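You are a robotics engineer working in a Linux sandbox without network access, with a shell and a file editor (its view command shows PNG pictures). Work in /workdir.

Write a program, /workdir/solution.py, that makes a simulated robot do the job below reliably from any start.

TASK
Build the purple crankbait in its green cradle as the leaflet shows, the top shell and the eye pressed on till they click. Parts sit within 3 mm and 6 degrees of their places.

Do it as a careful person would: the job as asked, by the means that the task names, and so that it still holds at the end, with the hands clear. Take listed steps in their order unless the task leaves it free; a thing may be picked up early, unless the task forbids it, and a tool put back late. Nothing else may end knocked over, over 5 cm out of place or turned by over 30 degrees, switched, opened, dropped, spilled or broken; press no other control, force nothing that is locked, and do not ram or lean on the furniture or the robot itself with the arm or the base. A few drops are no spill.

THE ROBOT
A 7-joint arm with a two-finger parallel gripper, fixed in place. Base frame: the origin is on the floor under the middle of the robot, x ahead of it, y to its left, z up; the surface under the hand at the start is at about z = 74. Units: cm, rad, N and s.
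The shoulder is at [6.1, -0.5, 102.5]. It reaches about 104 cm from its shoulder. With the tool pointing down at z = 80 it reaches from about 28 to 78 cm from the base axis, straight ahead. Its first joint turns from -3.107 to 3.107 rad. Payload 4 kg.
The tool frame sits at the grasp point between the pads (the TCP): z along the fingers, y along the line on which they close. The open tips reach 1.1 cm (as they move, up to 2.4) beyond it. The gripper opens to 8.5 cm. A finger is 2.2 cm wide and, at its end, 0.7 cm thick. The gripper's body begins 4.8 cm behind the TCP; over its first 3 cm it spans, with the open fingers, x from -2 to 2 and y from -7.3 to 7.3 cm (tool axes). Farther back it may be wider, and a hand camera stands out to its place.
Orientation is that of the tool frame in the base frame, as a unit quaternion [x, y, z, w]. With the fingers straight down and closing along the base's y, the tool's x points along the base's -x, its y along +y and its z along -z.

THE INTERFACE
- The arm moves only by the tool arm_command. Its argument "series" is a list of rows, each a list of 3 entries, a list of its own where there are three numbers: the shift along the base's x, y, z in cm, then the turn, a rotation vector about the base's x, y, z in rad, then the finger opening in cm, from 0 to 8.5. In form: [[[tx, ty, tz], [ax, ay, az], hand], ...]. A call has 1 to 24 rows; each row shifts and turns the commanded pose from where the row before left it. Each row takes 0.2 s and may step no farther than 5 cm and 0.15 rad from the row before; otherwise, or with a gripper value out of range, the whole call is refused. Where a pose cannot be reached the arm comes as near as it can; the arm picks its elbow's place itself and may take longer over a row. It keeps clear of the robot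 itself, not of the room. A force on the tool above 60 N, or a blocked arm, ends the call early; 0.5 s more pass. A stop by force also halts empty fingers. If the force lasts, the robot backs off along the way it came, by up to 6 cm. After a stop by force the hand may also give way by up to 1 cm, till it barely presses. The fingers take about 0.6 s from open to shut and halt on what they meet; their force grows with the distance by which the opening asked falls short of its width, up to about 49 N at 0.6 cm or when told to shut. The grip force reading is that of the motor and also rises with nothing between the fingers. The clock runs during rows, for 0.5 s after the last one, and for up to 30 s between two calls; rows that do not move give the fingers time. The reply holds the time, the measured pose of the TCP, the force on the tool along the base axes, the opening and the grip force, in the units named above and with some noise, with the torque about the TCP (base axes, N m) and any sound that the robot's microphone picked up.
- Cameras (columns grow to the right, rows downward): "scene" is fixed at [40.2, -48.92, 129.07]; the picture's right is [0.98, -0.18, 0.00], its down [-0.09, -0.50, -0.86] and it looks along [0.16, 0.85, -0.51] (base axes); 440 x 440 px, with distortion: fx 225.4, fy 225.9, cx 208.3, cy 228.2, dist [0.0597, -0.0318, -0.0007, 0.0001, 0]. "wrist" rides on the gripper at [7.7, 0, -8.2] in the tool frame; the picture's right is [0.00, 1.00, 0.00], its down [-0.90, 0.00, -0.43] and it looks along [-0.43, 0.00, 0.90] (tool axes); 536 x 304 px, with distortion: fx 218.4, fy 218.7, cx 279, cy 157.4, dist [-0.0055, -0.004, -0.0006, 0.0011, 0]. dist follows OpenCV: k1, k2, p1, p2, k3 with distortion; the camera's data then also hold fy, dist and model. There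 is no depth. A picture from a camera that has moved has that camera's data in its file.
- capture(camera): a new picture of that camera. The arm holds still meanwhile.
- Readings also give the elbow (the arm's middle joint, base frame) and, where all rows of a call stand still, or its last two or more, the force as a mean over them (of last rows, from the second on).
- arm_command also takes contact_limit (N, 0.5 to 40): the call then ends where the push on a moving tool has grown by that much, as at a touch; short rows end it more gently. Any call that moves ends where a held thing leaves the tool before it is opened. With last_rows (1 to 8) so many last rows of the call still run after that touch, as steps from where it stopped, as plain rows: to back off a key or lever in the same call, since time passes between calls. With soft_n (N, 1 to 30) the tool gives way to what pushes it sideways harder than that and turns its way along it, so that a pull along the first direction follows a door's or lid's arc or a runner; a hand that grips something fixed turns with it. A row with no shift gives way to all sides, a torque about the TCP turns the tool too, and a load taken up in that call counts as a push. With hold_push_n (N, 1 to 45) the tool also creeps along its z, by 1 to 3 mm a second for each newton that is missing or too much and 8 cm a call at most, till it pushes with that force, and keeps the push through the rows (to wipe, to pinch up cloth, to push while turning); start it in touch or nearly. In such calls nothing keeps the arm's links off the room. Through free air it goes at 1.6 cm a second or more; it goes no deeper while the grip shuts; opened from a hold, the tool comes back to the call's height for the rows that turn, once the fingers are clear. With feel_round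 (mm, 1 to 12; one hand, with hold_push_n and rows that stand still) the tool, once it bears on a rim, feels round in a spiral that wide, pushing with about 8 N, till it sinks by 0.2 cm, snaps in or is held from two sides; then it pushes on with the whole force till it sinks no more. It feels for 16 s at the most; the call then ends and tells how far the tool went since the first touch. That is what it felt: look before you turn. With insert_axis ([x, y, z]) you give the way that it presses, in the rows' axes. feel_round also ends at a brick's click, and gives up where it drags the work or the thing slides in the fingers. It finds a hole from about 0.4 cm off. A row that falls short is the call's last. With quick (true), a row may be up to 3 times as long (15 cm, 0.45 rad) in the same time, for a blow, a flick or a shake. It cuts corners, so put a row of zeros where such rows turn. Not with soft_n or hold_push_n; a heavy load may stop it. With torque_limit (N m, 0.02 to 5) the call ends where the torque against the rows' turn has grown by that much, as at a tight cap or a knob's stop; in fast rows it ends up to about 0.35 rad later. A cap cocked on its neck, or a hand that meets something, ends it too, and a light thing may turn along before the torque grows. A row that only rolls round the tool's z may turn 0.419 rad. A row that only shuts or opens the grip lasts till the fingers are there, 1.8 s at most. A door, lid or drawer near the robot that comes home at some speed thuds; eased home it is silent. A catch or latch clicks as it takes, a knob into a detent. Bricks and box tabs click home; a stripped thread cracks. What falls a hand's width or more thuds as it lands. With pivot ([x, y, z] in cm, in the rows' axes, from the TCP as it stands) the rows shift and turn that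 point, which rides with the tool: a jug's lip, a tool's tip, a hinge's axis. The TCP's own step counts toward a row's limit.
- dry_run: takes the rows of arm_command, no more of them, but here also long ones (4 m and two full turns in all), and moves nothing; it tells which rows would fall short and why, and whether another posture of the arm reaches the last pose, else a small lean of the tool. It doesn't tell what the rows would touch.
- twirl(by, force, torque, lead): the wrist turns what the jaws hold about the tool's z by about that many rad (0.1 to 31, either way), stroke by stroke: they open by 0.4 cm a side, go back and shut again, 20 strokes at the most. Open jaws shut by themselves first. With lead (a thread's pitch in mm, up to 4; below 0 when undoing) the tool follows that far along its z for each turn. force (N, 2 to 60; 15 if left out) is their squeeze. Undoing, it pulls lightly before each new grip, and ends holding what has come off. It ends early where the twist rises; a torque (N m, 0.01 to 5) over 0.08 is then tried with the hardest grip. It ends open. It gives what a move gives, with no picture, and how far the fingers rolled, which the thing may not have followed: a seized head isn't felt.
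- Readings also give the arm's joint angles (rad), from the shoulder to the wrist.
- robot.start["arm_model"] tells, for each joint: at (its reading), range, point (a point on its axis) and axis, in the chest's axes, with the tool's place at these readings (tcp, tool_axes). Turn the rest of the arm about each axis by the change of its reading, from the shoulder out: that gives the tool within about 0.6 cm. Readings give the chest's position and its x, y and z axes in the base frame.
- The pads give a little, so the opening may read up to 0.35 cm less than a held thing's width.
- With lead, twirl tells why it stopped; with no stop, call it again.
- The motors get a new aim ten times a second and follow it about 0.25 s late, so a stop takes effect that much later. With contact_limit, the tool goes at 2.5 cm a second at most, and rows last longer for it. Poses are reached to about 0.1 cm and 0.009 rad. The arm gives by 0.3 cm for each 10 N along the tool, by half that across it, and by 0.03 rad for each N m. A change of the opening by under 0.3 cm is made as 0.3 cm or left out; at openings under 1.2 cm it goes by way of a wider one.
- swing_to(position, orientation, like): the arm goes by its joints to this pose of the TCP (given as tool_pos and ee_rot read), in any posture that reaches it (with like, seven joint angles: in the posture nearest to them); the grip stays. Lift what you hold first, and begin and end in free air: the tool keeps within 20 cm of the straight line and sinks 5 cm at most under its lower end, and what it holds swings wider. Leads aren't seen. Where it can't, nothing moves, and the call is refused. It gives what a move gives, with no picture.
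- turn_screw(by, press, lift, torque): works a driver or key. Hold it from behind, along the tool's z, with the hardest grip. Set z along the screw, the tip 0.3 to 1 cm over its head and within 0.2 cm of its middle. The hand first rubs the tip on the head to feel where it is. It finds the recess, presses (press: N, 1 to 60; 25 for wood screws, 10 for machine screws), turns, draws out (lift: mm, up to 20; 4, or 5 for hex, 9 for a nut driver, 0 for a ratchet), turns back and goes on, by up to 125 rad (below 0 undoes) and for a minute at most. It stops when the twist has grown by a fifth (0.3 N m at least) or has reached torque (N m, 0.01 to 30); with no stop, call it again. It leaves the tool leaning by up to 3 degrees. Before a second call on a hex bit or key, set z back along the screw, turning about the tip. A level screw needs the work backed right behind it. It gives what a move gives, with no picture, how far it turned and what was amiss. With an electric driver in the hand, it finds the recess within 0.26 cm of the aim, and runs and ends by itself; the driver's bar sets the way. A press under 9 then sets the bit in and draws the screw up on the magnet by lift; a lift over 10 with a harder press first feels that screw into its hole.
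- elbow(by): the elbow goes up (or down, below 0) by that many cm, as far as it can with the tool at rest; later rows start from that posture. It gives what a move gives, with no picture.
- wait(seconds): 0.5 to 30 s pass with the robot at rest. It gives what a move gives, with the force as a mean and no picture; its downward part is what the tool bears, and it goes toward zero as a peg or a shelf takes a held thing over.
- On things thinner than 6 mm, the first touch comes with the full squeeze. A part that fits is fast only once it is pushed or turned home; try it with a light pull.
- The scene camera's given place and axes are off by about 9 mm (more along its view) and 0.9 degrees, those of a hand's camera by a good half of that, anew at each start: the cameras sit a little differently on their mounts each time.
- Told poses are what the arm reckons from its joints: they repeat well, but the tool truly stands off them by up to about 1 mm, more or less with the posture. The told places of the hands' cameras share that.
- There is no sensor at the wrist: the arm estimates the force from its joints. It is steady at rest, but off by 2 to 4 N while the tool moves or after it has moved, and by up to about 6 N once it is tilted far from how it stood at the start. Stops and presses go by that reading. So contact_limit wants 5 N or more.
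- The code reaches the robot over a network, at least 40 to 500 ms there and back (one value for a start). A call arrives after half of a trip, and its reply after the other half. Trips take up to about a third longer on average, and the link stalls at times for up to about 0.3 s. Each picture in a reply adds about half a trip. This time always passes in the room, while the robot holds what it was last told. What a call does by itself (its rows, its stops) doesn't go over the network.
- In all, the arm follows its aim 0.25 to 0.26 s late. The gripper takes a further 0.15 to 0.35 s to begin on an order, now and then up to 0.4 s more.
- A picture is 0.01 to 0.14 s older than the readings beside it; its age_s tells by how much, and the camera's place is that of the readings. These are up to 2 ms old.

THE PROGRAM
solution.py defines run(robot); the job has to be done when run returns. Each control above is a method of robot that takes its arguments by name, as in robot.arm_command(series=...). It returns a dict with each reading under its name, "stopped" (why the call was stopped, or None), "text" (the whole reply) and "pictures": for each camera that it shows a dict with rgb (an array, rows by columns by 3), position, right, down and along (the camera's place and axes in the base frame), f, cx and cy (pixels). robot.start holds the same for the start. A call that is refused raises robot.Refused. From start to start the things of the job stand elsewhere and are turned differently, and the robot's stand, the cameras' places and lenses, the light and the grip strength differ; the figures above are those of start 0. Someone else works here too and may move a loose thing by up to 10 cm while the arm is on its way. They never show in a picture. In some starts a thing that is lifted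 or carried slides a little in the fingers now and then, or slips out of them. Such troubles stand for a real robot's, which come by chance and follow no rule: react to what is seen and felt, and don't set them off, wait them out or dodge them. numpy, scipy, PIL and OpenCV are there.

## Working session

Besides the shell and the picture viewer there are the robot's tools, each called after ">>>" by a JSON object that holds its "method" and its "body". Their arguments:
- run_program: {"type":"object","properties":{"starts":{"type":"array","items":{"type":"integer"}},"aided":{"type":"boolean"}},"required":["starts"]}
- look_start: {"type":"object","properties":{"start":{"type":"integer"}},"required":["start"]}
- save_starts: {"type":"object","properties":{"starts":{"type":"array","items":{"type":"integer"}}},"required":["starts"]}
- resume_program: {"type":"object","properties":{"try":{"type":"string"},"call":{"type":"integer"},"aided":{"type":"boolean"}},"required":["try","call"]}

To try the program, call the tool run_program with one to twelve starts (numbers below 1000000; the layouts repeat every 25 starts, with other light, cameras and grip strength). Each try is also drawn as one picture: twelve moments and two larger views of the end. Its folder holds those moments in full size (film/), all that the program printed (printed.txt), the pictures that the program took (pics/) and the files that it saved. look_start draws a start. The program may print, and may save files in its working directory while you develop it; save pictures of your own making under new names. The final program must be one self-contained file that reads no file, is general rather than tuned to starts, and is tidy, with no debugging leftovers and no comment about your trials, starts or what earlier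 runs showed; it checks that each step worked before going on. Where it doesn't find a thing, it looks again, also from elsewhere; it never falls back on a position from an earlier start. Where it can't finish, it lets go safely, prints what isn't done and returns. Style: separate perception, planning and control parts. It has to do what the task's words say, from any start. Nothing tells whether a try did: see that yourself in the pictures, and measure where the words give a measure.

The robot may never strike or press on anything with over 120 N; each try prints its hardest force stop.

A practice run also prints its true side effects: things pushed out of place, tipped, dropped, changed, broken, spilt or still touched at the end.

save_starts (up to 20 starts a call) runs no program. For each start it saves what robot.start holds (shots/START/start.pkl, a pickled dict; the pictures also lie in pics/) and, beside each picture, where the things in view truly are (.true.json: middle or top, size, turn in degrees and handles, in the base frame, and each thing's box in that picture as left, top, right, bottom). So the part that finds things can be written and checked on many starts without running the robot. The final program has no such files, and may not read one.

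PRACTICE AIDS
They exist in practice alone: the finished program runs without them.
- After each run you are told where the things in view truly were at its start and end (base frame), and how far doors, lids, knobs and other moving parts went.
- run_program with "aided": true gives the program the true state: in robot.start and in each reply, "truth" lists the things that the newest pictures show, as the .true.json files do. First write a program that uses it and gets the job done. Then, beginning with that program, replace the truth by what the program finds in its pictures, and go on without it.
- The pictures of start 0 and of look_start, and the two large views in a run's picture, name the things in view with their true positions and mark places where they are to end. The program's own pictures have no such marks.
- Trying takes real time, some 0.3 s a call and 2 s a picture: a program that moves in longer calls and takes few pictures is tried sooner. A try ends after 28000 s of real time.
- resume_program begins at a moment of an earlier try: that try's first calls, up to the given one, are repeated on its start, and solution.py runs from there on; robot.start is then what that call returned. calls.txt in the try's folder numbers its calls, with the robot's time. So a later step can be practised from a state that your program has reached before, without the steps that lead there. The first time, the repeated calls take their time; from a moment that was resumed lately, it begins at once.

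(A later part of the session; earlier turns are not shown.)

```bash
cd /workdir && cat src/37_parts.py src/38_site.py src/40_kin.py
```

```text
def placed(points, origins, axes):
    """Points of a shape at many poses at once."""
    return origins[:, None] + points @ np.swapaxes(axes, -1, -2)


def some_of(points, count):
    return points[np.linspace(0, len(points) - 1, count).astype(int)]


class Feature(Silhouette):
    """A convex piece of a fitting: it has a colour inside and a contour that stands out from any ground.

    It counts in views whose way to the camera has an upward part within the range "seen".
    """

    def __init__(self, cloud, colour, channel, weight, bright=True, seen=(-1, 1)):
        super().__init__(cloud, channel, bright, np.clip(0.09 * np.ptp(cloud, axis=0).max(), 0.1, 0.25))
        self.colour, self.weight, self.seen = colour, weight, seen
        self.core = 0.3 * cloud.mean(0) + 0.7 * some_of(cloud, 16)

    def coloured(self, view, origins, axes):
        """For each pose, how far the inside has its colour, and whether it is in view."""
        pixels = view.project(placed(self.core, origins, axes))
        share = sample(view.likeness(self.colour), pixels).mean(1)
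        return np.minimum(1.5 * share, 0.7 + 0.3 * share), view.shows(pixels).mean(1) > 0.7

    def outlined(self, view, origins, axes, typical):
        """For each pose, how far the picture has edges along the contour."""
        eye = typical.inverse()(view.camera.p)
        if not self.seen[0] <= unit(eye)[2] <= self.seen[1]:
            return 0
        points, tangents, to_dark = self.seen_from(eye)
        _, along, normals = view.project_edge(typical, points, tangents, to_dark)
        pixels = view.project(placed(points, origins, axes))
        du, dv = (sample(image, pixels) for image in view.slopes())
        across, lengthwise = (du * d[:, :1] + dv * d[:, 1:] for d in (normals, along))
        if self.channel == "any":
            across, lengthwise = (np.sqrt(np.mean(d ** 2, -1) + 4 * np.var(d, -1)) for d in (across, lengthwise))
        else:
            across, lengthwise = -across @ CHANNELS[self.channel], abs(lengthwise @ CHANNELS[self.channel])
        return np.mean((across - lengthwise) / (np.hypot(across, lengthwise) + 0.05), 1)


class Sighting:
    """A pose at which a fitting may be, with a score from 0 to 1."""

    def __init__(self, score, pose):
        self.score, self.pose = score, pose

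    def favoured(self):
        """The same with a higher score, for a pose in which the part is sure to lie still."""
        return Sighting(1.1 * self.score, self.pose)


def best_first(sightings):
    return sorted(sightings, key=lambda sighting: -sighting.score)


class Kind:
    """One kind of fitting.

    width: between the fingers; waist: the height at which they hold it; bite: how far their tips
    go beyond that; depth: how far it enters its seat; axis: the one round which it is symmetric;
    rests: the ways it may lie, as (lean, headings) in degrees; sure: the score above which close
    views truly show it.
    """

    def __init__(self, name, features, width, bite, depth, axis, rests, sure, waist=0.0):
        self.name, self.features, self.sure, self.waist = name, features, sure, waist
        self.width, self.bite, self.depth, self.axis = width, bite, depth, axis
        self.cloud = np.vstack([feature.cloud for feature in features])
        self.size = np.ptp(self.cloud, axis=0).max()
        self.rests = [[turn(Z * yaw * DEG) @ turn(lean * DEG) for yaw in yaws] for lean, yaws in rests]

    def scores(self, views, origins, axes, typical):
        """How well views show the part at each of many poses, all turned much like a typical one."""
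        main, *others = self.features
        total, seen = 0, 0
        for view in views:
            colour, shown = main.coloured(view, origins, axes)
            shape = main.weight * main.outlined(view, origins, axes, typical)
            for feature in others:
                trust = 0.3 + 0.7 * feature.coloured(view, origins, axes)[0]
                shape = shape + feature.weight * trust * feature.outlined(view, origins, axes, typical)
            total, seen = total + shown * colour * (0.15 + shape), seen + shown
        return total / np.maximum(seen, 0.6 * len(views))

    def refine(self, views, guess, spread, rounds=9, basis=np.eye(3)):
        """The best sighting near a guess; spread: shifts along and turns about the axes of a basis."""
        rng, scale = np.random.default_rng(0), np.diag(spread) @ np.kron(np.eye(2), basis.T)
        mean, scatter = np.zeros(6), np.eye(6)
        for _ in range(rounds):
            steps = np.vstack([mean, rng.multivariate_normal(mean, scatter, 150)])
            origins, axes = guess.p + (steps @ scale)[:, :3], turn((steps @ scale)[:, 3:]) @ guess.R
            scores = self.scores(views, origins, axes, Pose(origins[0], axes[0]))
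            best = np.argsort(0.004 * np.sum(steps ** 2, axis=1) - scores)[:15]
            mean, scatter = steps[best].mean(0), 0.3 * scatter + 0.7 * np.cov(steps[best].T)
        return Sighting(scores[0], Pose(origins[0], axes[0]))

    def check(self, views, pose):
        """The sighting of a part that is expected at a pose."""
        return self.refine(views, pose, [0.1, 0.1, 0.03, 0.02, 0.02, 0.05], 6)

    def search(self, views, ground, count=3):
        """The best sightings of a part that rests on any of many points."""
        rough = []
        for rest in self.rests:
            rough += self._resting(views, ground, rest, count)
        level = best_first(self.refine(views, sighting.pose, [0.2, 0.2, 0, 0, 0, 0.2], 6).favoured()
                           for sighting in best_first(rough)[:2 * count + len(self.rests)] if sighting.score > 0.06)
        slack = 0.1 + 0.04 * self.size
        return level + [self.refine(views, sighting.pose, [0.2, 0.2, slack, 0.8 * slack, 0.8 * slack, 0.2])
                        for sighting in level[:4]]

    def _resting(self, views, ground, rest, count):
        """Rough sightings for one way of lying: two headings at each of the best separate places."""
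        origins = ground - Z * (self.cloud @ rest[0].T)[:, 2].min()
        colour = np.max([self.features[0].coloured(view, origins, rest[0])[0] for view in views], 0)
        keep = np.argsort(-colour)[:min(np.count_nonzero(colour > 0.1), 30000)]
        if not len(keep):
            return []
        origins, found = origins[keep], []
        scores = np.array([self.scores(views, origins, axes, Pose(origins.mean(0), axes)) for axes in rest])
        for _ in range(count):
            near = np.linalg.norm(origins - origins[scores.max(0).argmax()], axis=1) < 1.5
            for _ in range(min(2, len(rest))):
                r, k = np.unravel_index(np.where(near, scores, -1).argmax(), scores.shape)
                found.append(Sighting(scores[r, k], Pose(origins[k], rest[r])))
                scores[np.ix_((r + np.arange(-3, 4)) % len(rest), near)] = -1
            scores[:, near] = -1
        return found

    def alike(self, pose):
        """The poses that the part's symmetry makes equal to one, with y as level as it can be."""
        if self.axis is None:
            return [pose, pose.nudged(np.r_[0, 0, 0, np.pi * X])]
        axis = Z if self is BALL else pose.R @ self.axis
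        if abs(axis[2]) > 0.95:
            axis, sides = Z * np.sign(axis[2]), [direction(yaw * DEG) for yaw in ROUND]
        else:
            sides = [unit(np.cross(up, axis)) for up in (Z, -Z)]
        own = np.array([self.axis, Y, np.cross(self.axis, Y)])
        return [Pose(pose.p, np.c_[axis, side, np.cross(axis, side)] @ own) for side in sides]


ROUND = range(0, 360, 15)
BALLAST = Kind("ballast", [Feature(BALLAST_BODY, "lead", "any", 1.0)],
               width=1.1, bite=0.3, depth=0.55, axis=X, rests=[(0 * Y, ROUND[:12]), (90 * Y, [0])], sure=0.47)
BALL = Kind("rattle ball", [Feature(BALL_BODY, "steel", "any", 0.6), Feature(0.6 * BALL_BODY, "steel", "light", 0.5)],
            width=1.2, bite=0.35, depth=0.6, axis=Z, rests=[(0 * Y, [0])], sure=0.44)
SWIVEL = Kind("swivel", [Feature(SWIVEL_BARREL, "brass", "yellow", 0.55), Feature(SWIVEL_SHANK, "steel", "any", 0.2),
                         Feature(SWIVEL_RING, "steel", "any", 0.25)],
              width=0.9, bite=0.25, depth=0.45, axis=X, rests=[(0 * Y, ROUND)], sure=0.4)
LIP = Kind("diving lip", [Feature(LIP_BLADE, "lime", "lime", 0.7), Feature(LIP_TAB, "lime", "lime", 0.3)],
           width=0.3, bite=0.0, depth=0.8, axis=None, rests=[(roll * X, ROUND) for roll in (0, 90, 45, -45)], sure=0.45)
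EYE = Kind("eye", [Feature(EYE_HEAD, "red", "red", 0.6), Feature(EYE_PEG, "steel", "any", 0.3, seen=(-1, 0.5)),
                   Feature(EYE_PUPIL, "black", "red", 0.3, False, (0.3, 1))],
           width=1.3, waist=0.12, bite=0.22, depth=0.6, axis=Z,
           rests=[(0 * Y, [0]), (49 * Y, ROUND), (90 * Y, ROUND), (180 * Y, [0])], sure=0.33)

# Where the fittings wait on their board, and their seats in the lure, in the leaflet's order.
HOMES = [(kind, Pose.level(*place, np.pi / 2)) for kind, places in
         [(BALLAST, BALLAST_HOMES), (BALL, BALL_HOMES), (SWIVEL, SWIVEL_HOMES), (LIP, LIP_HOMES), (EYE, EYE_HOMES)]
         for place in places]
SEATS = {BALLAST: [Pose.level(x, y, 0) for x, y in BALLAST_POCKETS],
         BALL: [Pose.level(x, y, 0) for x, y in BALL_POCKETS],
         SWIVEL: [Pose.level(x, y, 0, yaw) for x, y, yaw in SWIVEL_POCKETS],
         LIP: [LIP_SLOT * Pose((4.02, 0, 0))],
         EYE: [Pose((*EYE_HOLE, SHELL_DEPTH))]}


class Part:
    """A fitting. It is at its home on the board, astray where it was last known, or in a seat."""

    def __init__(self, kind, home):
        self.kind, self.home = kind, home
        self.astray = self.seat = None
        self.tried_grips, self.not_at, self.attempts = [], [], 0


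class Relief:
    """The height of the table and of convex solids on it, round a centre."""

    def __init__(self, solids, centre, radius, cell=0.05):
        self.origin, self.cell = centre[:2] - radius, cell
        self.heights = np.full([int(2 * radius / cell) + 1] * 2, TABLE, np.float32)
        for solid in sorted(solids, key=lambda solid: solid[:, 2].max()):
            cv2.fillConvexPoly(self.heights, cv2.convexHull(self._cells(solid)), float(solid[:, 2].max()))

    def _cells(self, points):
        return np.round((points[..., :2] - self.origin) / self.cell).astype(np.int32)

    def grown(self, by):
        """Makes all solids wider, and returns the relief."""
        size = 2 * int(round(by / self.cell)) + 1
        self.heights = cv2.dilate(self.heights, cv2.getStructuringElement(cv2.MORPH_ELLIPSE, (size, size)))
        return self

    def under(self, points):
        cells = self._cells(points).clip(0, len(self.heights) - 1)
        return self.heights[cells[..., 1], cells[..., 0]]

    def clearance(self, points):
        """How far the lowest of some points is above the relief."""
        return (points[..., 2] - self.under(points)).min(-1)


class Site:
    """What is known of the work place: where the things are, and how far the job has come."""

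    def __init__(self):
        self.at = {}
        self.parts = [Part(kind, home) for kind, home in HOMES]
        self.face_z = None  # the felt height of the open shell's face, once it is in the cradle
        self.top_laid = self.top_pressed = self.eye_pressed = False

    @property
    def shell_seated(self):
        return self.face_z is not None

    @property
    def lure(self):
        """The shell by which the lure is seen."""
        return TOP_SHELL if self.top_laid else OPEN_SHELL

    def update(self, thing, pose):
        """Notes a thing's pose; what lies under the lure has gone along with it."""
        if thing is self.lure and self.shell_seated:
            pose = Pose.level(*pose.p[:2], self.face_z, pose.yaw)
            self.at[OPEN_SHELL], self.at[CRADLE] = pose, pose * SHELL_IN_CRADLE.inverse()
        self.at[thing] = pose

    def left_at(self, load, point):
        """Notes where a shell or a fitting left the fingers."""
        if isinstance(load, Part):
            load.astray, load.seat, load.not_at = Pose(point), None, []
        else:
            self.at[load] = Pose(np.r_[point[:2], TABLE + load.frame_z], self.at[load].R)

    def top_shell_in_the_way(self):
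        """Whether the top shell lies loose on the cradle or on the fittings board."""
        points = self.at[TOP_SHELL](SHELL_DOME)
        plates = [self.at[thing](thing.solids[0]) for thing in (CRADLE, BOARD) if thing in self.at]
        return self.shell_seated and not self.top_laid and np.any(Relief(plates, points[0], 20).under(points) > TABLE)

    def pose_of(self, part):
        if part.seat is not None:
            return self.at[self.lure] * part.seat
        return part.astray or self.at[BOARD] * part.home

    def free_seats(self, kind):
        return [seat for seat in SEATS[kind] if all(part.seat is not seat for part in self.parts)]

    def fixtures(self):
        """The big things, as convex solids."""
        return [pose(solid) for thing, pose in self.at.items() for solid in thing.solids]

    def obstacles(self, but=None):
        """All known solids, but for one part."""
        return self.fixtures() + [self.pose_of(part)(feature.cloud) for part in self.parts if part is not but
                                  for feature in part.kind.features]

    def ground(self, part, centre, radius, spacing):
        """Points round a centre on which a fallen part may lie."""
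        steps = np.arange(-radius, radius, spacing)
        points = centre + box(steps, steps, (0,))
        points[:, 2] = Relief(self.fixtures(), centre, radius).under(points)
        return points[(level_distance(points, centre) < radius) & self.may_be_at(part, points)]

    def may_be_at(self, part, points):
        """Which points are neither ruled out for a part nor taken by one of its fellows."""
        taken = [self.pose_of(other).p for other in self.parts
                 if other.kind is part.kind and other.astray is None] + part.not_at
        return np.all([level_distance(points, place) > 0.9 for place in taken], axis=0)

    def made_places(self, part):
        """The poses of the stands and free seats that are made for a part's kind."""
        return ([self.at[BOARD] * home for kind, home in HOMES if kind is part.kind]
                + [self.at[self.lure] * seat for seat in self.free_seats(part.kind)])

    def by_leaflet(self, point):
        """Whether a point is behind the cradle, where the leaflet leans."""
        cradle = self.at[CRADLE].p
        behind, aside, _ = Pose.level(*cradle, heading(cradle)).inverse()(point)
        return behind > 8 - 0.3 * max(0, abs(aside) - 12) and abs(aside) < 38

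    def overhangs_leaflet(self, point, body):
        """Whether a body that works at a point might meet the leaflet, if that stood right behind it."""
        outward = (body - point) @ direction(heading(self.at[CRADLE].p))
        return self.by_leaflet(point) and np.any(outward > 0.5 * (body[:, 2] - TABLE))

    def undone(self):
        """The steps that are still to do, in words."""
        steps = [("the open shell is not in the cradle", self.shell_seated)]
        steps += [(f"one {part.kind.name} is not in its seat", part.seat is not None) for part in self.parts]
        steps += [("the top shell is not pressed on", self.top_pressed), ("the eye is not pressed in", self.eye_pressed)]
        return [words for words, done in steps if not done]
# ======================================================================================
# Planning
# ======================================================================================

class Kinematics:
    """The arm's model: what it reaches, and with which joint angles when its elbow is up."""

    def __init__(self, start):
        model = start["arm_model"]
        chest = Pose(start["chest position"], np.array(start["chest axes"]).T)
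        self.at, self.limits = np.array(model["at"]), np.array(model["range"])
        self.points, self.axes = chest(model["point"]), unit(np.array(model["axis"]) @ chest.R.T)
        self.tool = chest * Pose(model["tcp"], np.array(model["tool_axes"]).T)
        self.shoulder = np.r_[self.points[0, :2], self.points[1, 2]]
        self.upper, self.fore = np.linalg.norm(self.points[[3, 5]] - self.points[[1, 3]], axis=1)
        self.hand = np.linalg.norm(self.tool.p - self.points[5])

    def azimuth(self, point):
        return heading(point - self.shoulder)

    def radius(self, point):
        return np.linalg.norm((point - self.shoulder)[:2])

    def place(self, azimuth, radius, z):
        return np.r_[(self.shoulder + radius * direction(azimuth))[:2], z]

    def stretch(self, pose):
        """How far the wrist is from the shoulder."""
        return np.linalg.norm(pose.p - self.hand * pose.R[:, 2] - self.shoulder)

    def spare_reach(self, pose):
        return self.upper + self.fore - self.stretch(pose)

    def within_reach(self, pose):
        """A pose, drawn toward the shoulder as far as the arm's reach requires."""
        inward = -direction(self.azimuth(pose.p))
        for _ in range(300):
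            if self.spare_reach(pose) > 0.5:
                break
            pose = pose.shifted(0.2 * inward)
        return pose

    def polar(self, pose):
        """Azimuth, radius, height, lean (two numbers) and twist, the last three from the arm's plane."""
        azimuth = self.azimuth(pose.p)
        axes = turn(-Z * azimuth) @ pose.R
        lean = unit(np.cross(-Z, axes[:, 2])) * np.arccos(np.clip(-axes[2, 2], -1, 1))
        return np.r_[azimuth, self.radius(pose.p), pose.p[2], lean[:2], heading(turn(-lean) @ axes[:, 0])]

    def from_polar(self, values):
        return Pose(self.place(*values[:3]), turn(Z * values[0]) @ turn([*values[3:5], 0]) @ hand_axes(values[5]))

    def twist(self, pose):
        return self.polar(pose)[5]

    def forward(self, angles):
        pose = self.tool
        for k in reversed(range(len(angles))):
            R = turn(self.axes[k] * (angles[k] - self.at[k]))
            pose = Pose(self.points[k] - R @ self.points[k], R) * pose
        return pose

    def posture(self, pose):
        """Joint angles for a pose with the elbow as upright as the joints' ranges allow, or None."""
        wrist = pose.p - self.hand * pose.R[:, 2]
        angles = np.array([self.azimuth(wrist), 0.7, 0, 1.2, 0, 1.1, self.twist(pose)])
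        for swivel in np.arange(0, 1.3, 0.2) * -np.sign(angles[6]):
            angles[2] = swivel
            angles = self._solve(angles, pose, [0, 1, 3, 4, 5, 6])
            if angles is None:
                return None
            if np.all((angles > self.limits[:, 0] + 0.15) & (angles < self.limits[:, 1] - 0.15)):
                return angles
        return None

    def _solve(self, angles, pose, free):
        for _ in range(30):
            error = pose.step_to(self.forward(angles))
            if abs(error).max() < 1e-3:
                return angles
            slopes = np.array([(pose.step_to(self.forward(angles + 1e-5 * np.eye(7)[k])) - error) / 1e-5
                               for k in free]).T
            step = -np.linalg.lstsq(slopes, error, rcond=None)[0]
            angles[free] += step * min(1, 0.3 / abs(step).max())
        return None
```

```bash
cd /workdir && cat src/45_plan.py src/60_arm.py
```

```text
def grip_pose(tips, width, yaw=0.0, pitch=0.0, roll=0.0):
    """The tool's pose in a thing's frame, the lowest corner of its fingertips level with a point."""
    axes = hand_axes(yaw, pitch, roll)
    sag = FINGER_HALF_WIDTH * abs(axes[2, 0]) + width / 2 * abs(axes[2, 1])
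    return Pose(tips + sag * Z - tip_reach(width) * axes[:, 2], axes)


def lowest_tip(tool, gap):
    return tool(box((-FINGER_HALF_WIDTH, FINGER_HALF_WIDTH), (0,), (tip_reach(gap),)))[:, 2].min()


def pitch_of(axes):
    return np.arctan2(axes[2, 0], -axes[2, 2])


class Grip:
    """A way to take a thing.

    tool: the tool's pose in the thing's frame; span: the room that the fingers need; hold: the
    thing's pose in the tool frame once it is gripped; goal: the pose to which it is brought.
    """

    def __init__(self, cost, tool, width, span, hold=None, goal=None):
        self.cost, self.tool, self.width, self.span, self.goal = cost, tool, width, span, goal
        self.hold = hold or tool.inverse()


def cheapest(grips):
    return min(grips, key=lambda grip: grip.cost, default=None)


class Planner:
    """Chooses grips, places and stances that the arm reaches and in which the hand is clear."""

    SPARE_REACH = 0.8
    LEAST_STRETCH = 33
    HOVER = 3.5
    # Fingertip heights in a shell's frame: for seating it, for just moving it, and the highest that holds.
    SHELL_TIPS = {OPEN_SHELL: (-0.6, -1.0, -0.1), TOP_SHELL: (0.0, -0.4, 0.5)}

    def __init__(self, kinematics, site):
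        self.kinematics, self.site = kinematics, site

    def reaches(self, tool):
        spare = min(self.kinematics.spare_reach(tool.shifted(z * Z)) for z in (0, self.HOVER))
        return spare > self.SPARE_REACH and self.kinematics.stretch(tool) > self.LEAST_STRETCH

    def strain(self, tool):
        return (abs(self.kinematics.twist(tool)) / np.pi) ** 3 if self.reaches(tool) else np.inf

    def stand_off(self, tool, back=2.0, up=3.5):
        """A stance from which the hand camera sees what lies at a tool pose."""
        return self.kinematics.within_reach(tool.shifted(Z * up - back * direction(tool.yaw)))

    def stand_aside(self, tool):
        """A stance beside a tool pose, from which the camera sees past a held shell."""
        side = min((tool.R[:, 1], -tool.R[:, 1]), key=lambda side: self.kinematics.radius(tool.p + side))
        return self.stand_off(tool.shifted(6 * side), 3)

    def tips_on(self, spot, current):
        """The tool's pose with its shut fingertips on a spot, as upright and as little turned as may be."""
        for pitch in np.arange(0, 41, 4) * DEG:
            options = [spot * grip_pose(np.sign(lean) * direction(yaw), 0, yaw, lean)
                       for yaw in (0, np.pi) for lean in {pitch, -min(pitch, 0.45)}]
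            options = [tool for tool in options if self.reaches(tool)]
            if options:
                return min(options, key=current.angle)
        raise Trouble("the lure is out of reach")

    def shell_grips(self, shell, seat):
        """Grips at several places along a shell, the best first; with a seat, upright ones that reach it."""
        pose, tip_z = self.site.at[shell], self.SHELL_TIPS[shell][seat is None]
        neighbour = self.site.at.get(TOP_SHELL if shell is OPEN_SHELL else OPEN_SHELL)
        if seat is None:
            leans = box(range(-35, 36, 7), range(-25, 51, 5), range(-6, 7, 3))
        else:
            leans = box((0,), range(-6, 7, 2), (0,))
        best = []
        for x in (-2.8, -1.8, -3.8, -0.6, -4.8, 0.6):
            width, options = 2 * half_width(np.clip(-2.2, x - 1, x + 1)), []
            for skew, pitch, roll in leans * DEG:
                span = width / np.cos(skew) + 2 * FINGER_HALF_WIDTH * abs(np.tan(skew))
                for yaw in (skew, skew + np.pi):
                    tool = grip_pose(np.array([x, 0, tip_z]), width, yaw, pitch, roll)
                    cost = self.strain(pose * tool) + (0 if seat is None else self.strain(seat * tool))
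                    if np.isfinite(cost):
                        cost += 0.3 * (x + 2.6) ** 2 + 5 * pitch ** 2 + abs(pitch) + 15 * skew ** 2 + 200 * roll ** 2
                        cost += 10 * self._fingers_over(neighbour.inverse() * pose * tool, span)
                        options.append(Grip(cost, tool, width, span))
            best += [cheapest(options)] if options else []
        return sorted(best, key=lambda grip: grip.cost)

    @staticmethod
    def _fingers_over(tool, span):
        """Whether open fingers, at a pose in a shell's frame, stand over that shell."""
        sides = np.outer((-1, 1), (span / 2 + 0.3, span / 2 + 1.2)).ravel()
        xs, ys, _ = tool(box((-FINGER_HALF_WIDTH, 0, FINGER_HALF_WIDTH), sides, (tip_reach(span),))).T
        return np.any((abs(xs) < 8.6) & (abs(ys) < half_width(xs.clip(-8.3, 8.3)) + 0.1))

    def seating_grip(self, part, seat):
        """The best grip with which a fitting can be put into a seat, or None."""
        kind, lure = part.kind, self.site.at[self.site.lure]
        goals = [seat] if kind in (SWIVEL, LIP) else [seat, seat * Pose.level(0, 0, 0, np.pi)]
        best = None
        for grip in self._pinches(part, Pose(Z * kind.waist), kind.width):
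            if best is not None and grip.cost > best.cost:
                break
            tool = grip.hold.inverse()
            pitch, entered = pitch_of(tool.R), kind.depth + lowest_tip(tool, kind.width)
            if not -26 * DEG < pitch < 46 * DEG or entered < 0.08:
                continue
            cost = grip.cost + 5 * abs(pitch) + 25 * max(0, min(0.4, 0.4 * kind.depth) - entered)
            cost += 3 * (kind is LIP and tool.R[0, 0] > 0)
            for goal in goals:
                total = cost + self.strain(lure * goal * tool)
                if total < (np.inf if best is None else best.cost):
                    best = Grip(total, grip.tool, grip.width, grip.span, grip.hold, goal)
        return best

    def turning_grip(self, part):
        """The grip, or None, with which a fitting can be set down most nearly upright; its goal is that turn."""
        kind = part.kind
        pinch, width = (LIP_ENDS, LIP_LENGTH) if kind is LIP else (Pose(Z * kind.waist), kind.width)
        pitches = np.arange(-40, 60.1, 0.5) * DEG
        hands = np.array([hand_axes(0, pitch) for pitch in pitches])
        grips = self._pinches(part, pinch, width)
        for grip in grips:
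            costs = 30 * np.arccos((hands @ grip.hold.R)[:, 2, 2].clip(-1, 1)) + 6 * (pitches - 10 * DEG) ** 2
            grip.cost, grip.goal = grip.cost + costs.min(), Pose(R=hands[costs.argmin()] @ grip.hold.R)
        return cheapest(grips)

    def _pinches(self, part, pinch, width):
        """All clear grips, the best first, that close along y of a frame which is fixed to a fitting."""
        kind, pose = part.kind, self.site.pose_of(part)
        solids = self.site.obstacles(but=part)
        reliefs = [Relief(solids, pose.p, 20).grown(by) for by in (0, 0.2, 0.6)]
        offsets, bites, spans = box(np.arange(-0.75, 0.8, 0.25), kind.bite - np.arange(3) * 0.1,
                                    (width + 1.3, width + 0.7)).T
        if pinch is LIP_ENDS:
            bites = bites + 0.2
        shifts = np.c_[offsets, np.zeros(len(bites)), bites - tip_reach(width)]
        fingers = np.array([fingertip_sweep(width, span) for span in spans]) + shifts[:, None]
        drawbacks = 2.5 * offsets ** 2 + 12 * (bites.max() - bites) + (spans.max() - spans)
        grips = []
        for alike in kind.alike(pose) if part.astray else [pose]:
            centre = alike(pinch.p)
            for axes in self._hands_along(alike.R @ pinch.R[:, 1]):
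                middle = Pose(centre - tip_reach(width) * axes[:, 2], axes)
                cost = self.strain(middle) + 5 * abs(pitch_of(axes)) + 5 * abs(axes[2, 1])
                if not np.isfinite(cost) or reliefs[2].clearance(middle(HAND_BODY)) < 0.8:
                    continue
                cost += 6 * sum(middle.angle(tool) < 0.45 and middle.distance(tool) < 2 for tool in part.tried_grips)
                cost += 8 * (part.astray is not None and self.site.overhangs_leaflet(centre, middle(HAND_BODY)))
                room, wide_room = (relief.clearance(centre + fingers @ axes.T) for relief in reliefs[:2])
                costs = cost + drawbacks + 10 * np.maximum(0, 0.1 - room) + 2 * (wide_room < room.clip(None, 0) - 0.05)
                for k in np.flatnonzero(room > -0.1):
                    tool = Pose(centre + axes @ shifts[k], axes)
                    grips.append(Grip(costs[k], pose.inverse() * tool, width, spans[k], tool.inverse() * alike))
        return sorted(grips, key=lambda grip: grip.cost)

    @staticmethod
    def _hands_along(line):
        """Tool axes that close along a line, if that is level enough."""
        if abs(line[2]) > 0.42:
            return []
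        return [hand_axes(heading(side) + np.pi / 2, pitch * DEG, -np.arcsin(side[2]))
                for side in (line, -line) for pitch in range(-40, 61, 4)]

    def bare_spot(self, view, near, tool):
        """A level pose on the table, seen to be bare, at which a tool pose in its frame is easily reached."""
        azimuth, relief = self.kinematics.azimuth(near.p), Relief(self.site.obstacles(), near.p, 70, 0.2).grown(1.5)
        patch = box(np.arange(-10.5, 10.6, 0.5), np.arange(-5.5, 5.6, 0.5), (0,))

        def cost(spot):
            pixels = view.project(spot(patch))[None]
            bare = view.shows(pixels) & (sample(view.likeness("table"), pixels) > 0.5)
            bare &= relief.under(spot(patch)) <= TABLE
            there = spot * tool
            return self.strain(there) + 0.3 * there.angle(near) + 0.02 * there.distance(near) + 100 * (1 - bare.mean())

        return min((Pose.level(*self.kinematics.place(azimuth + aside, radius, TABLE), azimuth + yaw * DEG)
                    for aside, radius, yaw in box(np.arange(-0.4, 0.41, 0.1), range(38, 66, 4), range(0, 360, 30))),
                   key=cost)
# ======================================================================================
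# Control
# ======================================================================================

class Arm:
    """Moves the tool, keeping track of the commanded pose from which rows count."""

    ROWS_PER_CALL = 24
    SAFE_Z = TABLE + 13
    CARRY_Z = TABLE + 9.5

    def __init__(self, robot):
        self.robot = robot
        self.kinematics = Kinematics(robot.start)
        self.opening = WIDE_OPEN
        self.held_width = None
        self.clicks = 0
        self._read(robot.start)
        self.aim = self.pose

    def _read(self, reply):
        self.pose = Pose(reply["tool_pos"], Rotation.from_quat(reply["ee_rot"]).as_matrix())
        self.force = np.array(reply["contact_force"], float)
        self.gap, self.squeeze = reply["finger_gap"], reply["gripper_force"]
        self.joints = np.array(reply["joint angles"], float)
        self.stopped = reply["stopped"]
        self.clicks += any(line.startswith("heard") and ("snap" in line or "click" in line)
                           for line in reply["text"].splitlines())

    def _check_grip(self):
        if self.held_width is None:
            return
        if self.gap < self.opening + 0.4 * (self.held_width - self.opening) or "left the tool" in str(self.stopped):
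            self.held_width = None
            raise Trouble("the part slipped out of the fingers")

    def follow(self, poses, **options):
        """Runs through poses, one for each row. False if a call ended early."""
        for first in range(0, len(poses), self.ROWS_PER_CALL):
            rows, aim = [], self.aim
            for pose in poses[first:first + self.ROWS_PER_CALL]:
                rows.append([(pose.p - aim.p).tolist(), turn_vector(pose.R @ aim.R.T).tolist(), float(self.opening)])
                aim = pose
            self._read(self.robot.arm_command(series=rows, **options))
            self.aim = self.pose if self.stopped else aim
            self._check_grip()
            if self.stopped:
                return False
        return True

    def line(self, target, step):
        between = self.aim.step_to(target)
        count = int(max(np.linalg.norm(between[:3]) / step, np.linalg.norm(between[3:]) / 0.14)) + 1
        return [self.aim.nudged(between * (k + 1) / count) for k in range(count)]

    def _through_air(self, poses):
        """Follows poses on which nothing should be met, and checks the arrival."""
        target = poses[-1]
        if not self.follow(poses):
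            raise Trouble(f"a move was stopped: {self.stopped}")
        if self.pose.distance(target) > 0.4:
            self.follow([target] * 3)
        if self.pose.distance(target) > 0.6 or self.pose.angle(target) > 0.05:
            self.aim = self.pose
            raise Trouble("the arm fell short of a pose")
        self.aim = self.aim.nudged(0.25 * self.aim.step_to(self.pose))

    def move(self, target, step=2.5):
        """A straight move through free air."""
        self._through_air(self.line(target, step))

    def rise(self, z):
        """Goes up to a height, nearer to the shoulder if the reach requires it."""
        if self.pose.p[2] < z - 0.3:
            self.lift(z - self.aim.p[2])

    def lift(self, by, step=2.5):
        self.move(self.kinematics.within_reach(self.aim.shifted(Z * by)), step)

    def go(self, target, opening=WIDE_OPEN):
        """Goes over the things to a pose: low and gently with a part in the fingers, else by the joints."""
        holding = self.held_width is not None
        z = self.CARRY_Z if holding else self.SAFE_Z
        target, above = (self.kinematics.within_reach(target.shifted(Z * up)) for up in (0, max(0, z - target.p[2])))
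        self.rise(z)
        if holding:
            self.travel(above, 2.0)
        else:
            self.swing(above)
            self.opening = min(opening, WIDE_OPEN)
        if above.distance(target) > 0.1:
            self.move(target)
        if not holding and abs(self.gap - self.opening) > 0.35:
            self.set_fingers(self.opening)

    def travel(self, target, step=3.5):
        """Goes round the shoulder to a pose, turning the wrist the way that its range allows."""
        start, end = self.kinematics.polar(self.aim), self.kinematics.polar(target)
        start[5] = self.joints[6] + wrap(start[5] - self.joints[6])
        if abs(end[5]) > 2.95 and end[5] * start[5] < 0:
            end[5] -= np.sign(end[5]) * 2 * np.pi
        end[0] = start[0] + wrap(end[0] - start[0])
        for count in range(2, 200):
            speeds = np.minimum(np.minimum(np.arange(count), np.arange(count)[::-1]) + 1, 3)
            poses = [self.kinematics.within_reach(self.kinematics.from_polar(start + (end - start) * share))
                     for share in np.cumsum(speeds)[:-1] / speeds.sum()] + [target]
            if all(a.distance(b) < step and a.angle(b) < 0.14 for a, b in zip([self.aim] + poses, poses)):
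                break
        self._through_air(poses)

    def swing(self, target):
        """Goes to a high pose by the joints, ending with the elbow up; by rows if that is refused."""
        angles = self.kinematics.posture(target)
        if angles is not None:
            try:
                self._read(self.robot.swing_to(position=target.p.tolist(), like=angles.tolist(),
                                               orientation=Rotation.from_matrix(target.R).as_quat().tolist()))
                self.aim = self.pose
            except self.robot.Refused:
                pass
        if self.pose.distance(target) > 0.5 or self.pose.angle(target) > 0.05:
            self.travel(target)

    def settle(self, target, tolerance=0.035, tries=5):
        """Aims at a nearby pose again until the fingertips stand within a tolerance of it, seen from above."""
        self.move(target, 1.0)
        tips = Z * tip_reach(self.gap)
        for _ in range(tries):
            if np.linalg.norm((self.pose(tips) - target(tips))[:2]) < tolerance:
                return
            self._through_air([target.shifted(0.15 * Z), target])

    def touch(self, target, limit=6.0, step=0.15):
        """Moves slowly toward a pose. True if something was met on the way."""
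        return not self.follow(self.line(target, step), contact_limit=limit)

    def set_fingers(self, opening):
        self.opening = float(np.clip(opening, 0, WIDE_OPEN))
        self.follow([self.aim] * 3)

    def grip(self, width):
        """Shuts the fingers on a thing of a known width."""
        self.set_fingers(width - 0.25 - 0.15 * width)
        if abs(self.gap - width) > 0.09 + 0.11 * width:
            raise Missed(f"the fingers shut to {self.gap:.2f} cm on a part {width:.2f} cm wide")
        self.held_width = self.gap

    def release(self, by):
        self.held_width = None
        self.set_fingers(self.gap + by)

    def press(self, most=52.0):
        """Pushes down harder and harder from a touch. True if it clicked."""
        start, clicks, rest = self.aim, self.clicks, self.force[2]
        for _ in range(20):
            if not self.follow([self.aim.shifted(-0.2 * Z)]) or self.clicks > clicks or self.force[2] - rest > most:
                break
        self.follow(self.line(start.shifted(0.5 * Z), 0.8))
        return self.clicks > clicks
```

```bash
cd /workdir && cat src/65_eyes.py src/70_hands.py
```

```text
class Eyes:
    """Takes the hand camera to where it sees things, and notes in the site where they are."""

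    # Places to look at, from a first guess: the turn round the shoulder and the way outward.
    SWEEP = [(0, 0), (0.3, 10), (-0.3, 10), (0, -15), (0.7, 0), (-0.7, 0), (1.2, 0), (-1.2, 0)]
    PART_SWEEP = [(0, 0), (0, -22), (0.4, 0), (-0.4, 0), (0, 20), (0.55, -22), (-0.55, -22), (0.8, 0), (-0.8, 0),
                  (0.35, 20), (-0.35, 20), (1.1, -22), (-1.1, -22), (0.7, 20), (-0.7, 20), (1.2, 0), (-1.2, 0)]

    def __init__(self, robot, arm, site):
        self.robot, self.arm, self.site, self.kinematics = robot, arm, site, arm.kinematics
        self.mount = self.white = None
        self.calibrated = False

    def look(self):
        picture = self.robot.capture(camera="wrist")["pictures"]["wrist"]
        if self.mount is None:
            self.mount, self.white = self.arm.pose.inverse() * told_camera(picture), white_point(picture)
        return View(picture, self.white, self.arm.pose, self.mount, self.arm.gap)

    def beside(self, point, aside, outward=0.0):
        """The place on the table that is turned round the shoulder and moved outward from a point."""
        return self.kinematics.place(self.kinematics.azimuth(point) + aside,
                                     self.kinematics.radius(point) + outward, TABLE)

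    def overview(self, point, height=27):
        """A view of the table round a point, from high up."""
        azimuth, radius = self.kinematics.azimuth(point), self.kinematics.radius(point)
        place = self.kinematics.place(azimuth, np.clip(radius - height / 3, 40, 64), TABLE + height)
        self.arm.go(Pose(place, hand_axes(azimuth, np.interp(radius, [35, 52], [5, 33]) * DEG)))
        return self.look()

    def table_view(self, point):
        """A view of the table between the robot and a point."""
        azimuth = self.kinematics.azimuth(point)
        self.arm.go(Pose(self.kinematics.place(azimuth, 45, TABLE + 25), hand_axes(azimuth, 15 * DEG)))
        return self.look()

    def close_views(self, point):
        """Views of a point from three sides; where there is no room for that, from three places in front."""
        azimuth, radius = self.kinematics.azimuth(point), self.kinematics.radius(point)
        over = self.kinematics.place(azimuth, max(radius, 33), max(TABLE + 8.8, point[2] + 5.5))
        poses = [Pose(over, hand_axes(azimuth + twist)) for twist in (-2, 0, 2)]
        if self.site.by_leaflet(point) or self.kinematics.spare_reach(poses[0]) < -2:
            side = direction(azimuth + np.pi / 2)
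            poses = [Pose(over - 6 * direction(azimuth) + 7 * k * side, hand_axes(azimuth, 35 * DEG)) for k in (-1, 0, 1)]
        views = []
        for pose in poses[::-1] if self.arm.joints[6] > 0 else poses:
            pose = self.kinematics.within_reach(pose)
            if views:
                self.arm.travel(pose)
            else:
                self.arm.go(pose)
            views.append(self.look())
        return views

    def calibrate(self):
        """Finds the cradle, and measures on it how the hand camera sits."""
        picture = self.robot.start["pictures"]["scene"]
        guesses = CRADLE.guesses(View(picture, white_point(picture)), self.kinematics.place(0, 30, TABLE), 80)
        self.find(CRADLE, guesses[0][1].p if guesses else self.beside(self.arm.pose.p, 0, 20))
        cradle = self.site.at[CRADLE]
        azimuth = self.kinematics.azimuth(cradle.p)
        over = self.kinematics.place(azimuth, self.kinematics.radius(cradle.p) - 2, self.arm.SAFE_Z)
        side, views = direction(azimuth + np.pi / 2), [self.look()]
        for shift, twist, pitch in [(-11, 0, 25), (11, 0, 25), (0, 0, 0), (0, 120, 0), (0, -120, 0)]:
            self.arm.go(Pose(over + shift * side, hand_axes(azimuth + twist * DEG, pitch * DEG)))
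            views.append(self.look())
        mount, fit = calibrate_mount(views, self.mount, cradle)
        if not fit.good():
            raise Trouble("the views of the cradle do not agree")
        self.mount, self.calibrated = mount, True
        self.site.update(CRADLE, fit.pose)

    def find(self, thing, near):
        """Searches from high up, first near a point, and takes what two views agree on."""
        known = self.site.at.get(thing)
        for aside, outward in self.SWEEP:
            centre = self.beside(near, aside, outward)
            view = self.overview(centre)
            fits = [thing.fit([view], known)] if known else []
            if not fits or not fits[0].good(0.7):
                fits += thing.candidates(view, centre, thing.search_radius)
            for fit in sorted(fits, key=lambda fit: -fit.merit):
                if fit.good(thing.least_share - 0.05):
                    views = [view, self.overview(self.beside(fit.pose.p, -0.12))]
                    fit = thing.fit(views, fit.pose)
                    if fit.good(thing.least_share) and (thing is not BOARD or self._bears_fittings(views, fit.pose)):
                        return self.site.update(thing, fit.pose)
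        raise Trouble(f"the {thing.name} was not found")

    def _bears_fittings(self, views, pose):
        """Tells the fittings board from other boards: it is near its last place, or the fittings are on it."""
        known = self.site.at.get(BOARD)
        if known and known.distance(pose) < 15 and known.angle(pose) < 0.75:
            return True
        return np.median([part.kind.check(views, pose * part.home).score for part in self.site.parts[-5:]]) > 0.12

    def track(self, thing, view, spread=None):
        """Measures a thing anew in a close view. False if it is not where it was."""
        fit = thing.fit([view], self.site.at[thing], 0.6, spread)
        if fit.good(thing.least_share, 25):
            self.site.update(thing, fit.pose)
        return fit.good(thing.least_share, 25)

    def held_shell(self, shell, view, guesses, spread=IN_FINGERS):
        """A held shell's pose in the tool frame. The shell is then hidden in the view."""
        fit = max((shell.fit([view], view.tool * guess, 0.7, spread) for guess in guesses), key=lambda fit: fit.share)
        if not fit.good(0.45, 25):
            raise Trouble(f"the {shell.name} is not seen in the fingers")
        view.hide(fit.pose(shell.solids[0]))
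        return view.tool.inverse() * fit.pose

    def shows_seated(self, kind, pose):
        """Whether close views show a fitting at the pose of its seat."""
        views = self.close_views(pose.p)
        sighting = kind.refine(views, pose, [0.2, 0.2, 0.1, 0.05, 0.05, 0.08])
        if kind is SWIVEL and kind.check(views, pose * Pose.level(0, 0, 0, np.pi)).score > sighting.score:
            return False
        return sighting.score > kind.sure and level_distance(sighting.pose.p, pose.p) < 0.3

    def find_part(self, part):
        """Searches for a fitting that has gone astray, in ever wider circles."""
        best = Sighting(0, None)
        for place in self._likely_places(part):
            best = best_first([best] + self._sightings(part, self.close_views(place), place, 3.5, 0.2))[0]
            if best.score > part.kind.sure:
                break
        if best.score < 0.6 * part.kind.sure:
            raise Hopeless(f"a {part.kind.name} was not found")
        part.astray = best.pose

    def _likely_places(self, part):
        """Yields where a part was left, unless it fell from there, and then what wide views suggest."""
        last, places = part.astray.p, []
        if last[2] < TABLE + 5.5:
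            yield last
        for aside, outward in self.PART_SWEEP:
            centre = self.beside(last, aside, outward)
            views = [self.overview(self.beside(centre, side), 20) for side in (-0.13, 0.13)]
            for sighting in self._sightings(part, views, centre, 19, 0.3):
                place = sighting.pose.p
                if sighting.score > 0.45 * part.kind.sure and all(level_distance(place, p) > 2 for p in places):
                    places.append(place)
                    yield place

    def _sightings(self, part, views, centre, radius, spacing):
        """Where views may show a part within a radius of a centre, the likeliest first."""
        found = part.kind.search(views, self.site.ground(part, centre, radius, spacing))
        found += [part.kind.check(views, pose).favoured() for pose in self.site.made_places(part)
                  if level_distance(pose.p, centre) < radius]
        return best_first(sighting for sighting in found if self.site.may_be_at(part, sighting.pose.p))


class Hands:
    """Picks things up, brings them to their places and feels how they sit."""

    def __init__(self, arm, eyes, planner, site):
        self.arm, self.eyes, self.planner, self.site = arm, eyes, planner, site
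        self.load = self.taken_at = None

    def _take_up(self, load, width):
        self.arm.grip(width)
        self.load, self.taken_at = load, self.arm.pose
        self.arm.lift(1.5, 0.5)

    def let_go(self, by):
        self.load = None
        self.arm.release(by)
        self.arm.lift(3.0, 1.0)

    def empty(self):
        """After a trouble: puts what is held back where it was taken, or notes where it fell."""
        try:
            if self.arm.held_width is not None:
                self.arm.go(self.taken_at.shifted(2.5 * Z))
                self.arm.touch(self.taken_at.shifted(-2 * Z))
        except Trouble:
            if self.arm.held_width is not None:
                self.arm.touch(self.arm.aim.shifted(Z * (TABLE - self.arm.aim.p[2])), step=0.4)
        if self.load is not None:
            self.site.left_at(self.load, self.arm.pose(Z * tip_reach(self.arm.gap)))
            self.let_go(1.0)

    def approach(self, thing, tool, opening):
        """Goes to where the hand can take something, and measures the thing in whose frame the tool is given."""
        self.arm.go(self.planner.stand_off(self.site.at[thing] * tool, up=4), opening)
        view = self.eyes.look()
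        if not self.eyes.track(thing, view):
            raise Trouble(f"the {thing.name} is not where it was")
        return view

    def take_shell(self, shell, seat):
        """Picks a shell up so that it reaches a seat, after moving it nearer if need be. Gives the hold."""
        hold = self._grasp_shell(shell, seat)
        if hold is None:
            self.set_aside(shell)
            hold = self._grasp_shell(shell, seat)
        if hold is None:
            raise Trouble(f"no grip on the {shell.name} reaches its seat")
        return hold

    def set_aside(self, shell):
        """Moves a shell to a bare place on the table that is well within reach."""
        table = self.eyes.table_view(self.site.at[shell].p)
        hold = self._grasp_shell(shell, None)
        if hold is None:
            raise Trouble(f"the {shell.name} cannot be gripped")
        lying = Pose(-Z * shell.solids[0][:, 2].min())
        goal = self.planner.bare_spot(table, self.arm.pose, lying * hold.inverse()) * lying
        self.arm.go((goal * hold.inverse()).shifted(4 * Z))
        hold = self.eyes.held_shell(shell, self.eyes.look(), [hold])
        self._set_down(goal * hold.inverse())
        self.site.update(shell, goal)

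    def _set_down(self, tool):
        self.arm.move(tool.shifted(2 * Z))
        self.arm.touch(tool.shifted(-1.0 * Z))
        self.let_go(1.3)

    def _grasp_shell(self, shell, seat):
        """Tries the grips on a shell in turn. Gives its pose in the tool frame, or None."""
        for grip in self.planner.shell_grips(shell, seat)[:3 if seat else 6]:
            self.approach(shell, grip.tool, grip.span + 0.7)
            pose = self.site.at[shell]
            self.arm.move(self.arm.kinematics.within_reach((pose * grip.tool).shifted(2.2 * Z)))
            try:
                self._straddle(shell, grip)
                hold = self.arm.pose.inverse() * pose
                self._take_up(shell, grip.width)
            except Missed:
                self.arm.set_fingers(grip.span + 0.5)
                self.arm.lift(3.0)
                continue
            # A skew grip turns the shell in line with the fingers, wholly or in part.
            skew, pivot = wrap(2 * grip.tool.yaw) / 2, grip.tool(Z * tip_reach(grip.width)) * X
            guesses = [hold * Pose.level(*pivot, skew * share) * Pose(-pivot) for share in (0, 0.5, 1)]
            return self.eyes.held_shell(shell, self.eyes.look(), guesses, JUST_GRIPPED)
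        return None

    def _straddle(self, shell, grip):
        """Lowers the fingers on both sides of a shell, less widely opened if something is in their way."""
        pose = self.site.at[shell]
        for narrow in (False, True):
            if narrow:
                self.arm.lift(0.4)
                self.arm.set_fingers(grip.span + 0.2)
            self.arm.touch(pose * grip.tool, step=0.3)
            if lowest_tip(pose.inverse() * self.arm.pose, self.arm.gap) < self.planner.SHELL_TIPS[shell][2]:
                return
        raise Missed(f"the fingers do not get down beside the {shell.name}")

    def take_part(self, part, grip):
        """Picks a fitting up. Gives its pose in the tool frame."""
        if part.astray is None:
            view = self.approach(BOARD, part.home * grip.tool, grip.span)
            if part.kind.check([view], self.site.pose_of(part)).score < 0.7 * part.kind.sure:
                part.astray = self.site.pose_of(part)
                raise Trouble(f"a {part.kind.name} is not at its place on the board")
        pose = self.site.pose_of(part)
        tool = pose * grip.tool
        if part.astray is None:
            self.arm.move(tool.shifted(3.2 * Z))
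            self.arm.settle(tool)
        else:
            self.arm.go(tool.shifted(5 * Z), grip.span)
            self.arm.settle(tool.shifted(3.2 * Z))
            self.arm.touch(tool)
        part.astray = pose
        part.tried_grips.append(tool)
        miss = tool.step_to(self.arm.pose)[:3] * [1, 0, 1]
        try:
            if np.linalg.norm(miss) > 0.3:
                raise Missed(f"the fingers do not get down beside a {part.kind.name}")
            self._take_up(part, grip.width)
        except Missed:
            self.arm.set_fingers(grip.span)
            self.arm.lift(3.0, 1.0)
            raise
        part.tried_grips.clear()
        return grip.hold.shifted(-miss)

    def turn_part(self, part):
        """Sets a fitting down on the bare table, more nearly upright than it lay."""
        grip = self.planner.turning_grip(part)
        if grip is None:
            raise Trouble(f"a {part.kind.name} lies where it cannot be gripped")
        table = self.eyes.table_view(part.astray.p)
        hold = self.take_part(part, grip)
        lowest = min(grip.goal(part.kind.cloud)[:, 2].min(), lowest_tip(grip.goal * hold.inverse(), grip.width))
        lying = grip.goal.shifted(-Z * lowest)
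        goal = self.planner.bare_spot(table, self.arm.pose, lying * hold.inverse()) * lying
        self.arm.go((goal * hold.inverse()).shifted(4 * Z))
        self._set_down(goal * hold.inverse())
        self.site.left_at(part, goal.p)

    def bring(self, base, stance, hold):
        """Carries the load to a stance, given by the pose of its base, and measures that. Gives the hold."""
        for _ in range(3):
            self.arm.go(stance(self.site.at[base]))
            view = self.eyes.look()
            if isinstance(self.load, Thing):
                hold = self.eyes.held_shell(self.load, view, [hold])
            if self.eyes.track(base, view, STANDING if base is CRADLE else SETTLED):
                return hold
            self.eyes.find(base, self.site.at[base].p)
        raise Trouble(f"the {base.name} is not seen from close by")

    def lower(self, goal, hold, start, shifts, low_enough):
        """Lowers the load from a height over its goal, with one shift after another while it catches.

        True if it came low enough; else it is left in touch where it came lowest.
        """
        heights = []
        self.arm.move((goal * hold.inverse()).shifted(Z * (start + 1.8)))
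        for k, shift in enumerate(shifts):
            if isinstance(self.load, Thing) and k % 3 == 0:
                self.arm.move((goal * hold.inverse()).shifted(Z * (start + 0.2)))
                hold = self.eyes.held_shell(self.load, self.eyes.look(), [hold])
            heights.append(self._touch_down(goal * Pose((*shift, 0)) * hold.inverse(), start))
            if heights[-1] < low_enough:
                return True
        lowest = np.argmin(heights + 0.3 * np.linalg.norm(shifts, axis=1))
        return self._touch_down(goal * Pose((*shifts[lowest], 0)) * hold.inverse(), start) < low_enough

    def _touch_down(self, tool, start):
        """How far above a pose the tool is stopped on its way down."""
        self.arm.settle(tool.shifted(Z * start))
        self.arm.touch(tool.shifted(-0.7 * Z))
        return self.arm.pose.p[2] - tool.p[2]

    def feel(self, spot, start=2.4):
        """Sets the shut fingertips down on a spot. Gives how far above it they touch."""
        tool = self.planner.tips_on(spot, self.arm.pose)
        if self.arm.pose.distance(tool) > 8 or self.arm.pose.angle(tool) > 0.6:
            self.arm.go(tool.shifted(4 * Z), 0)
        if self.arm.opening > 0:
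            self.arm.set_fingers(0)
        self.arm.move(tool.shifted(Z * start))
        self.arm.touch(tool.shifted(-0.7 * Z))
        return self.arm.pose.p[2] - tool.p[2]

    def height_at(self, spot):
        height = self.feel(spot)
        self.arm.lift(2.6)
        return height
```

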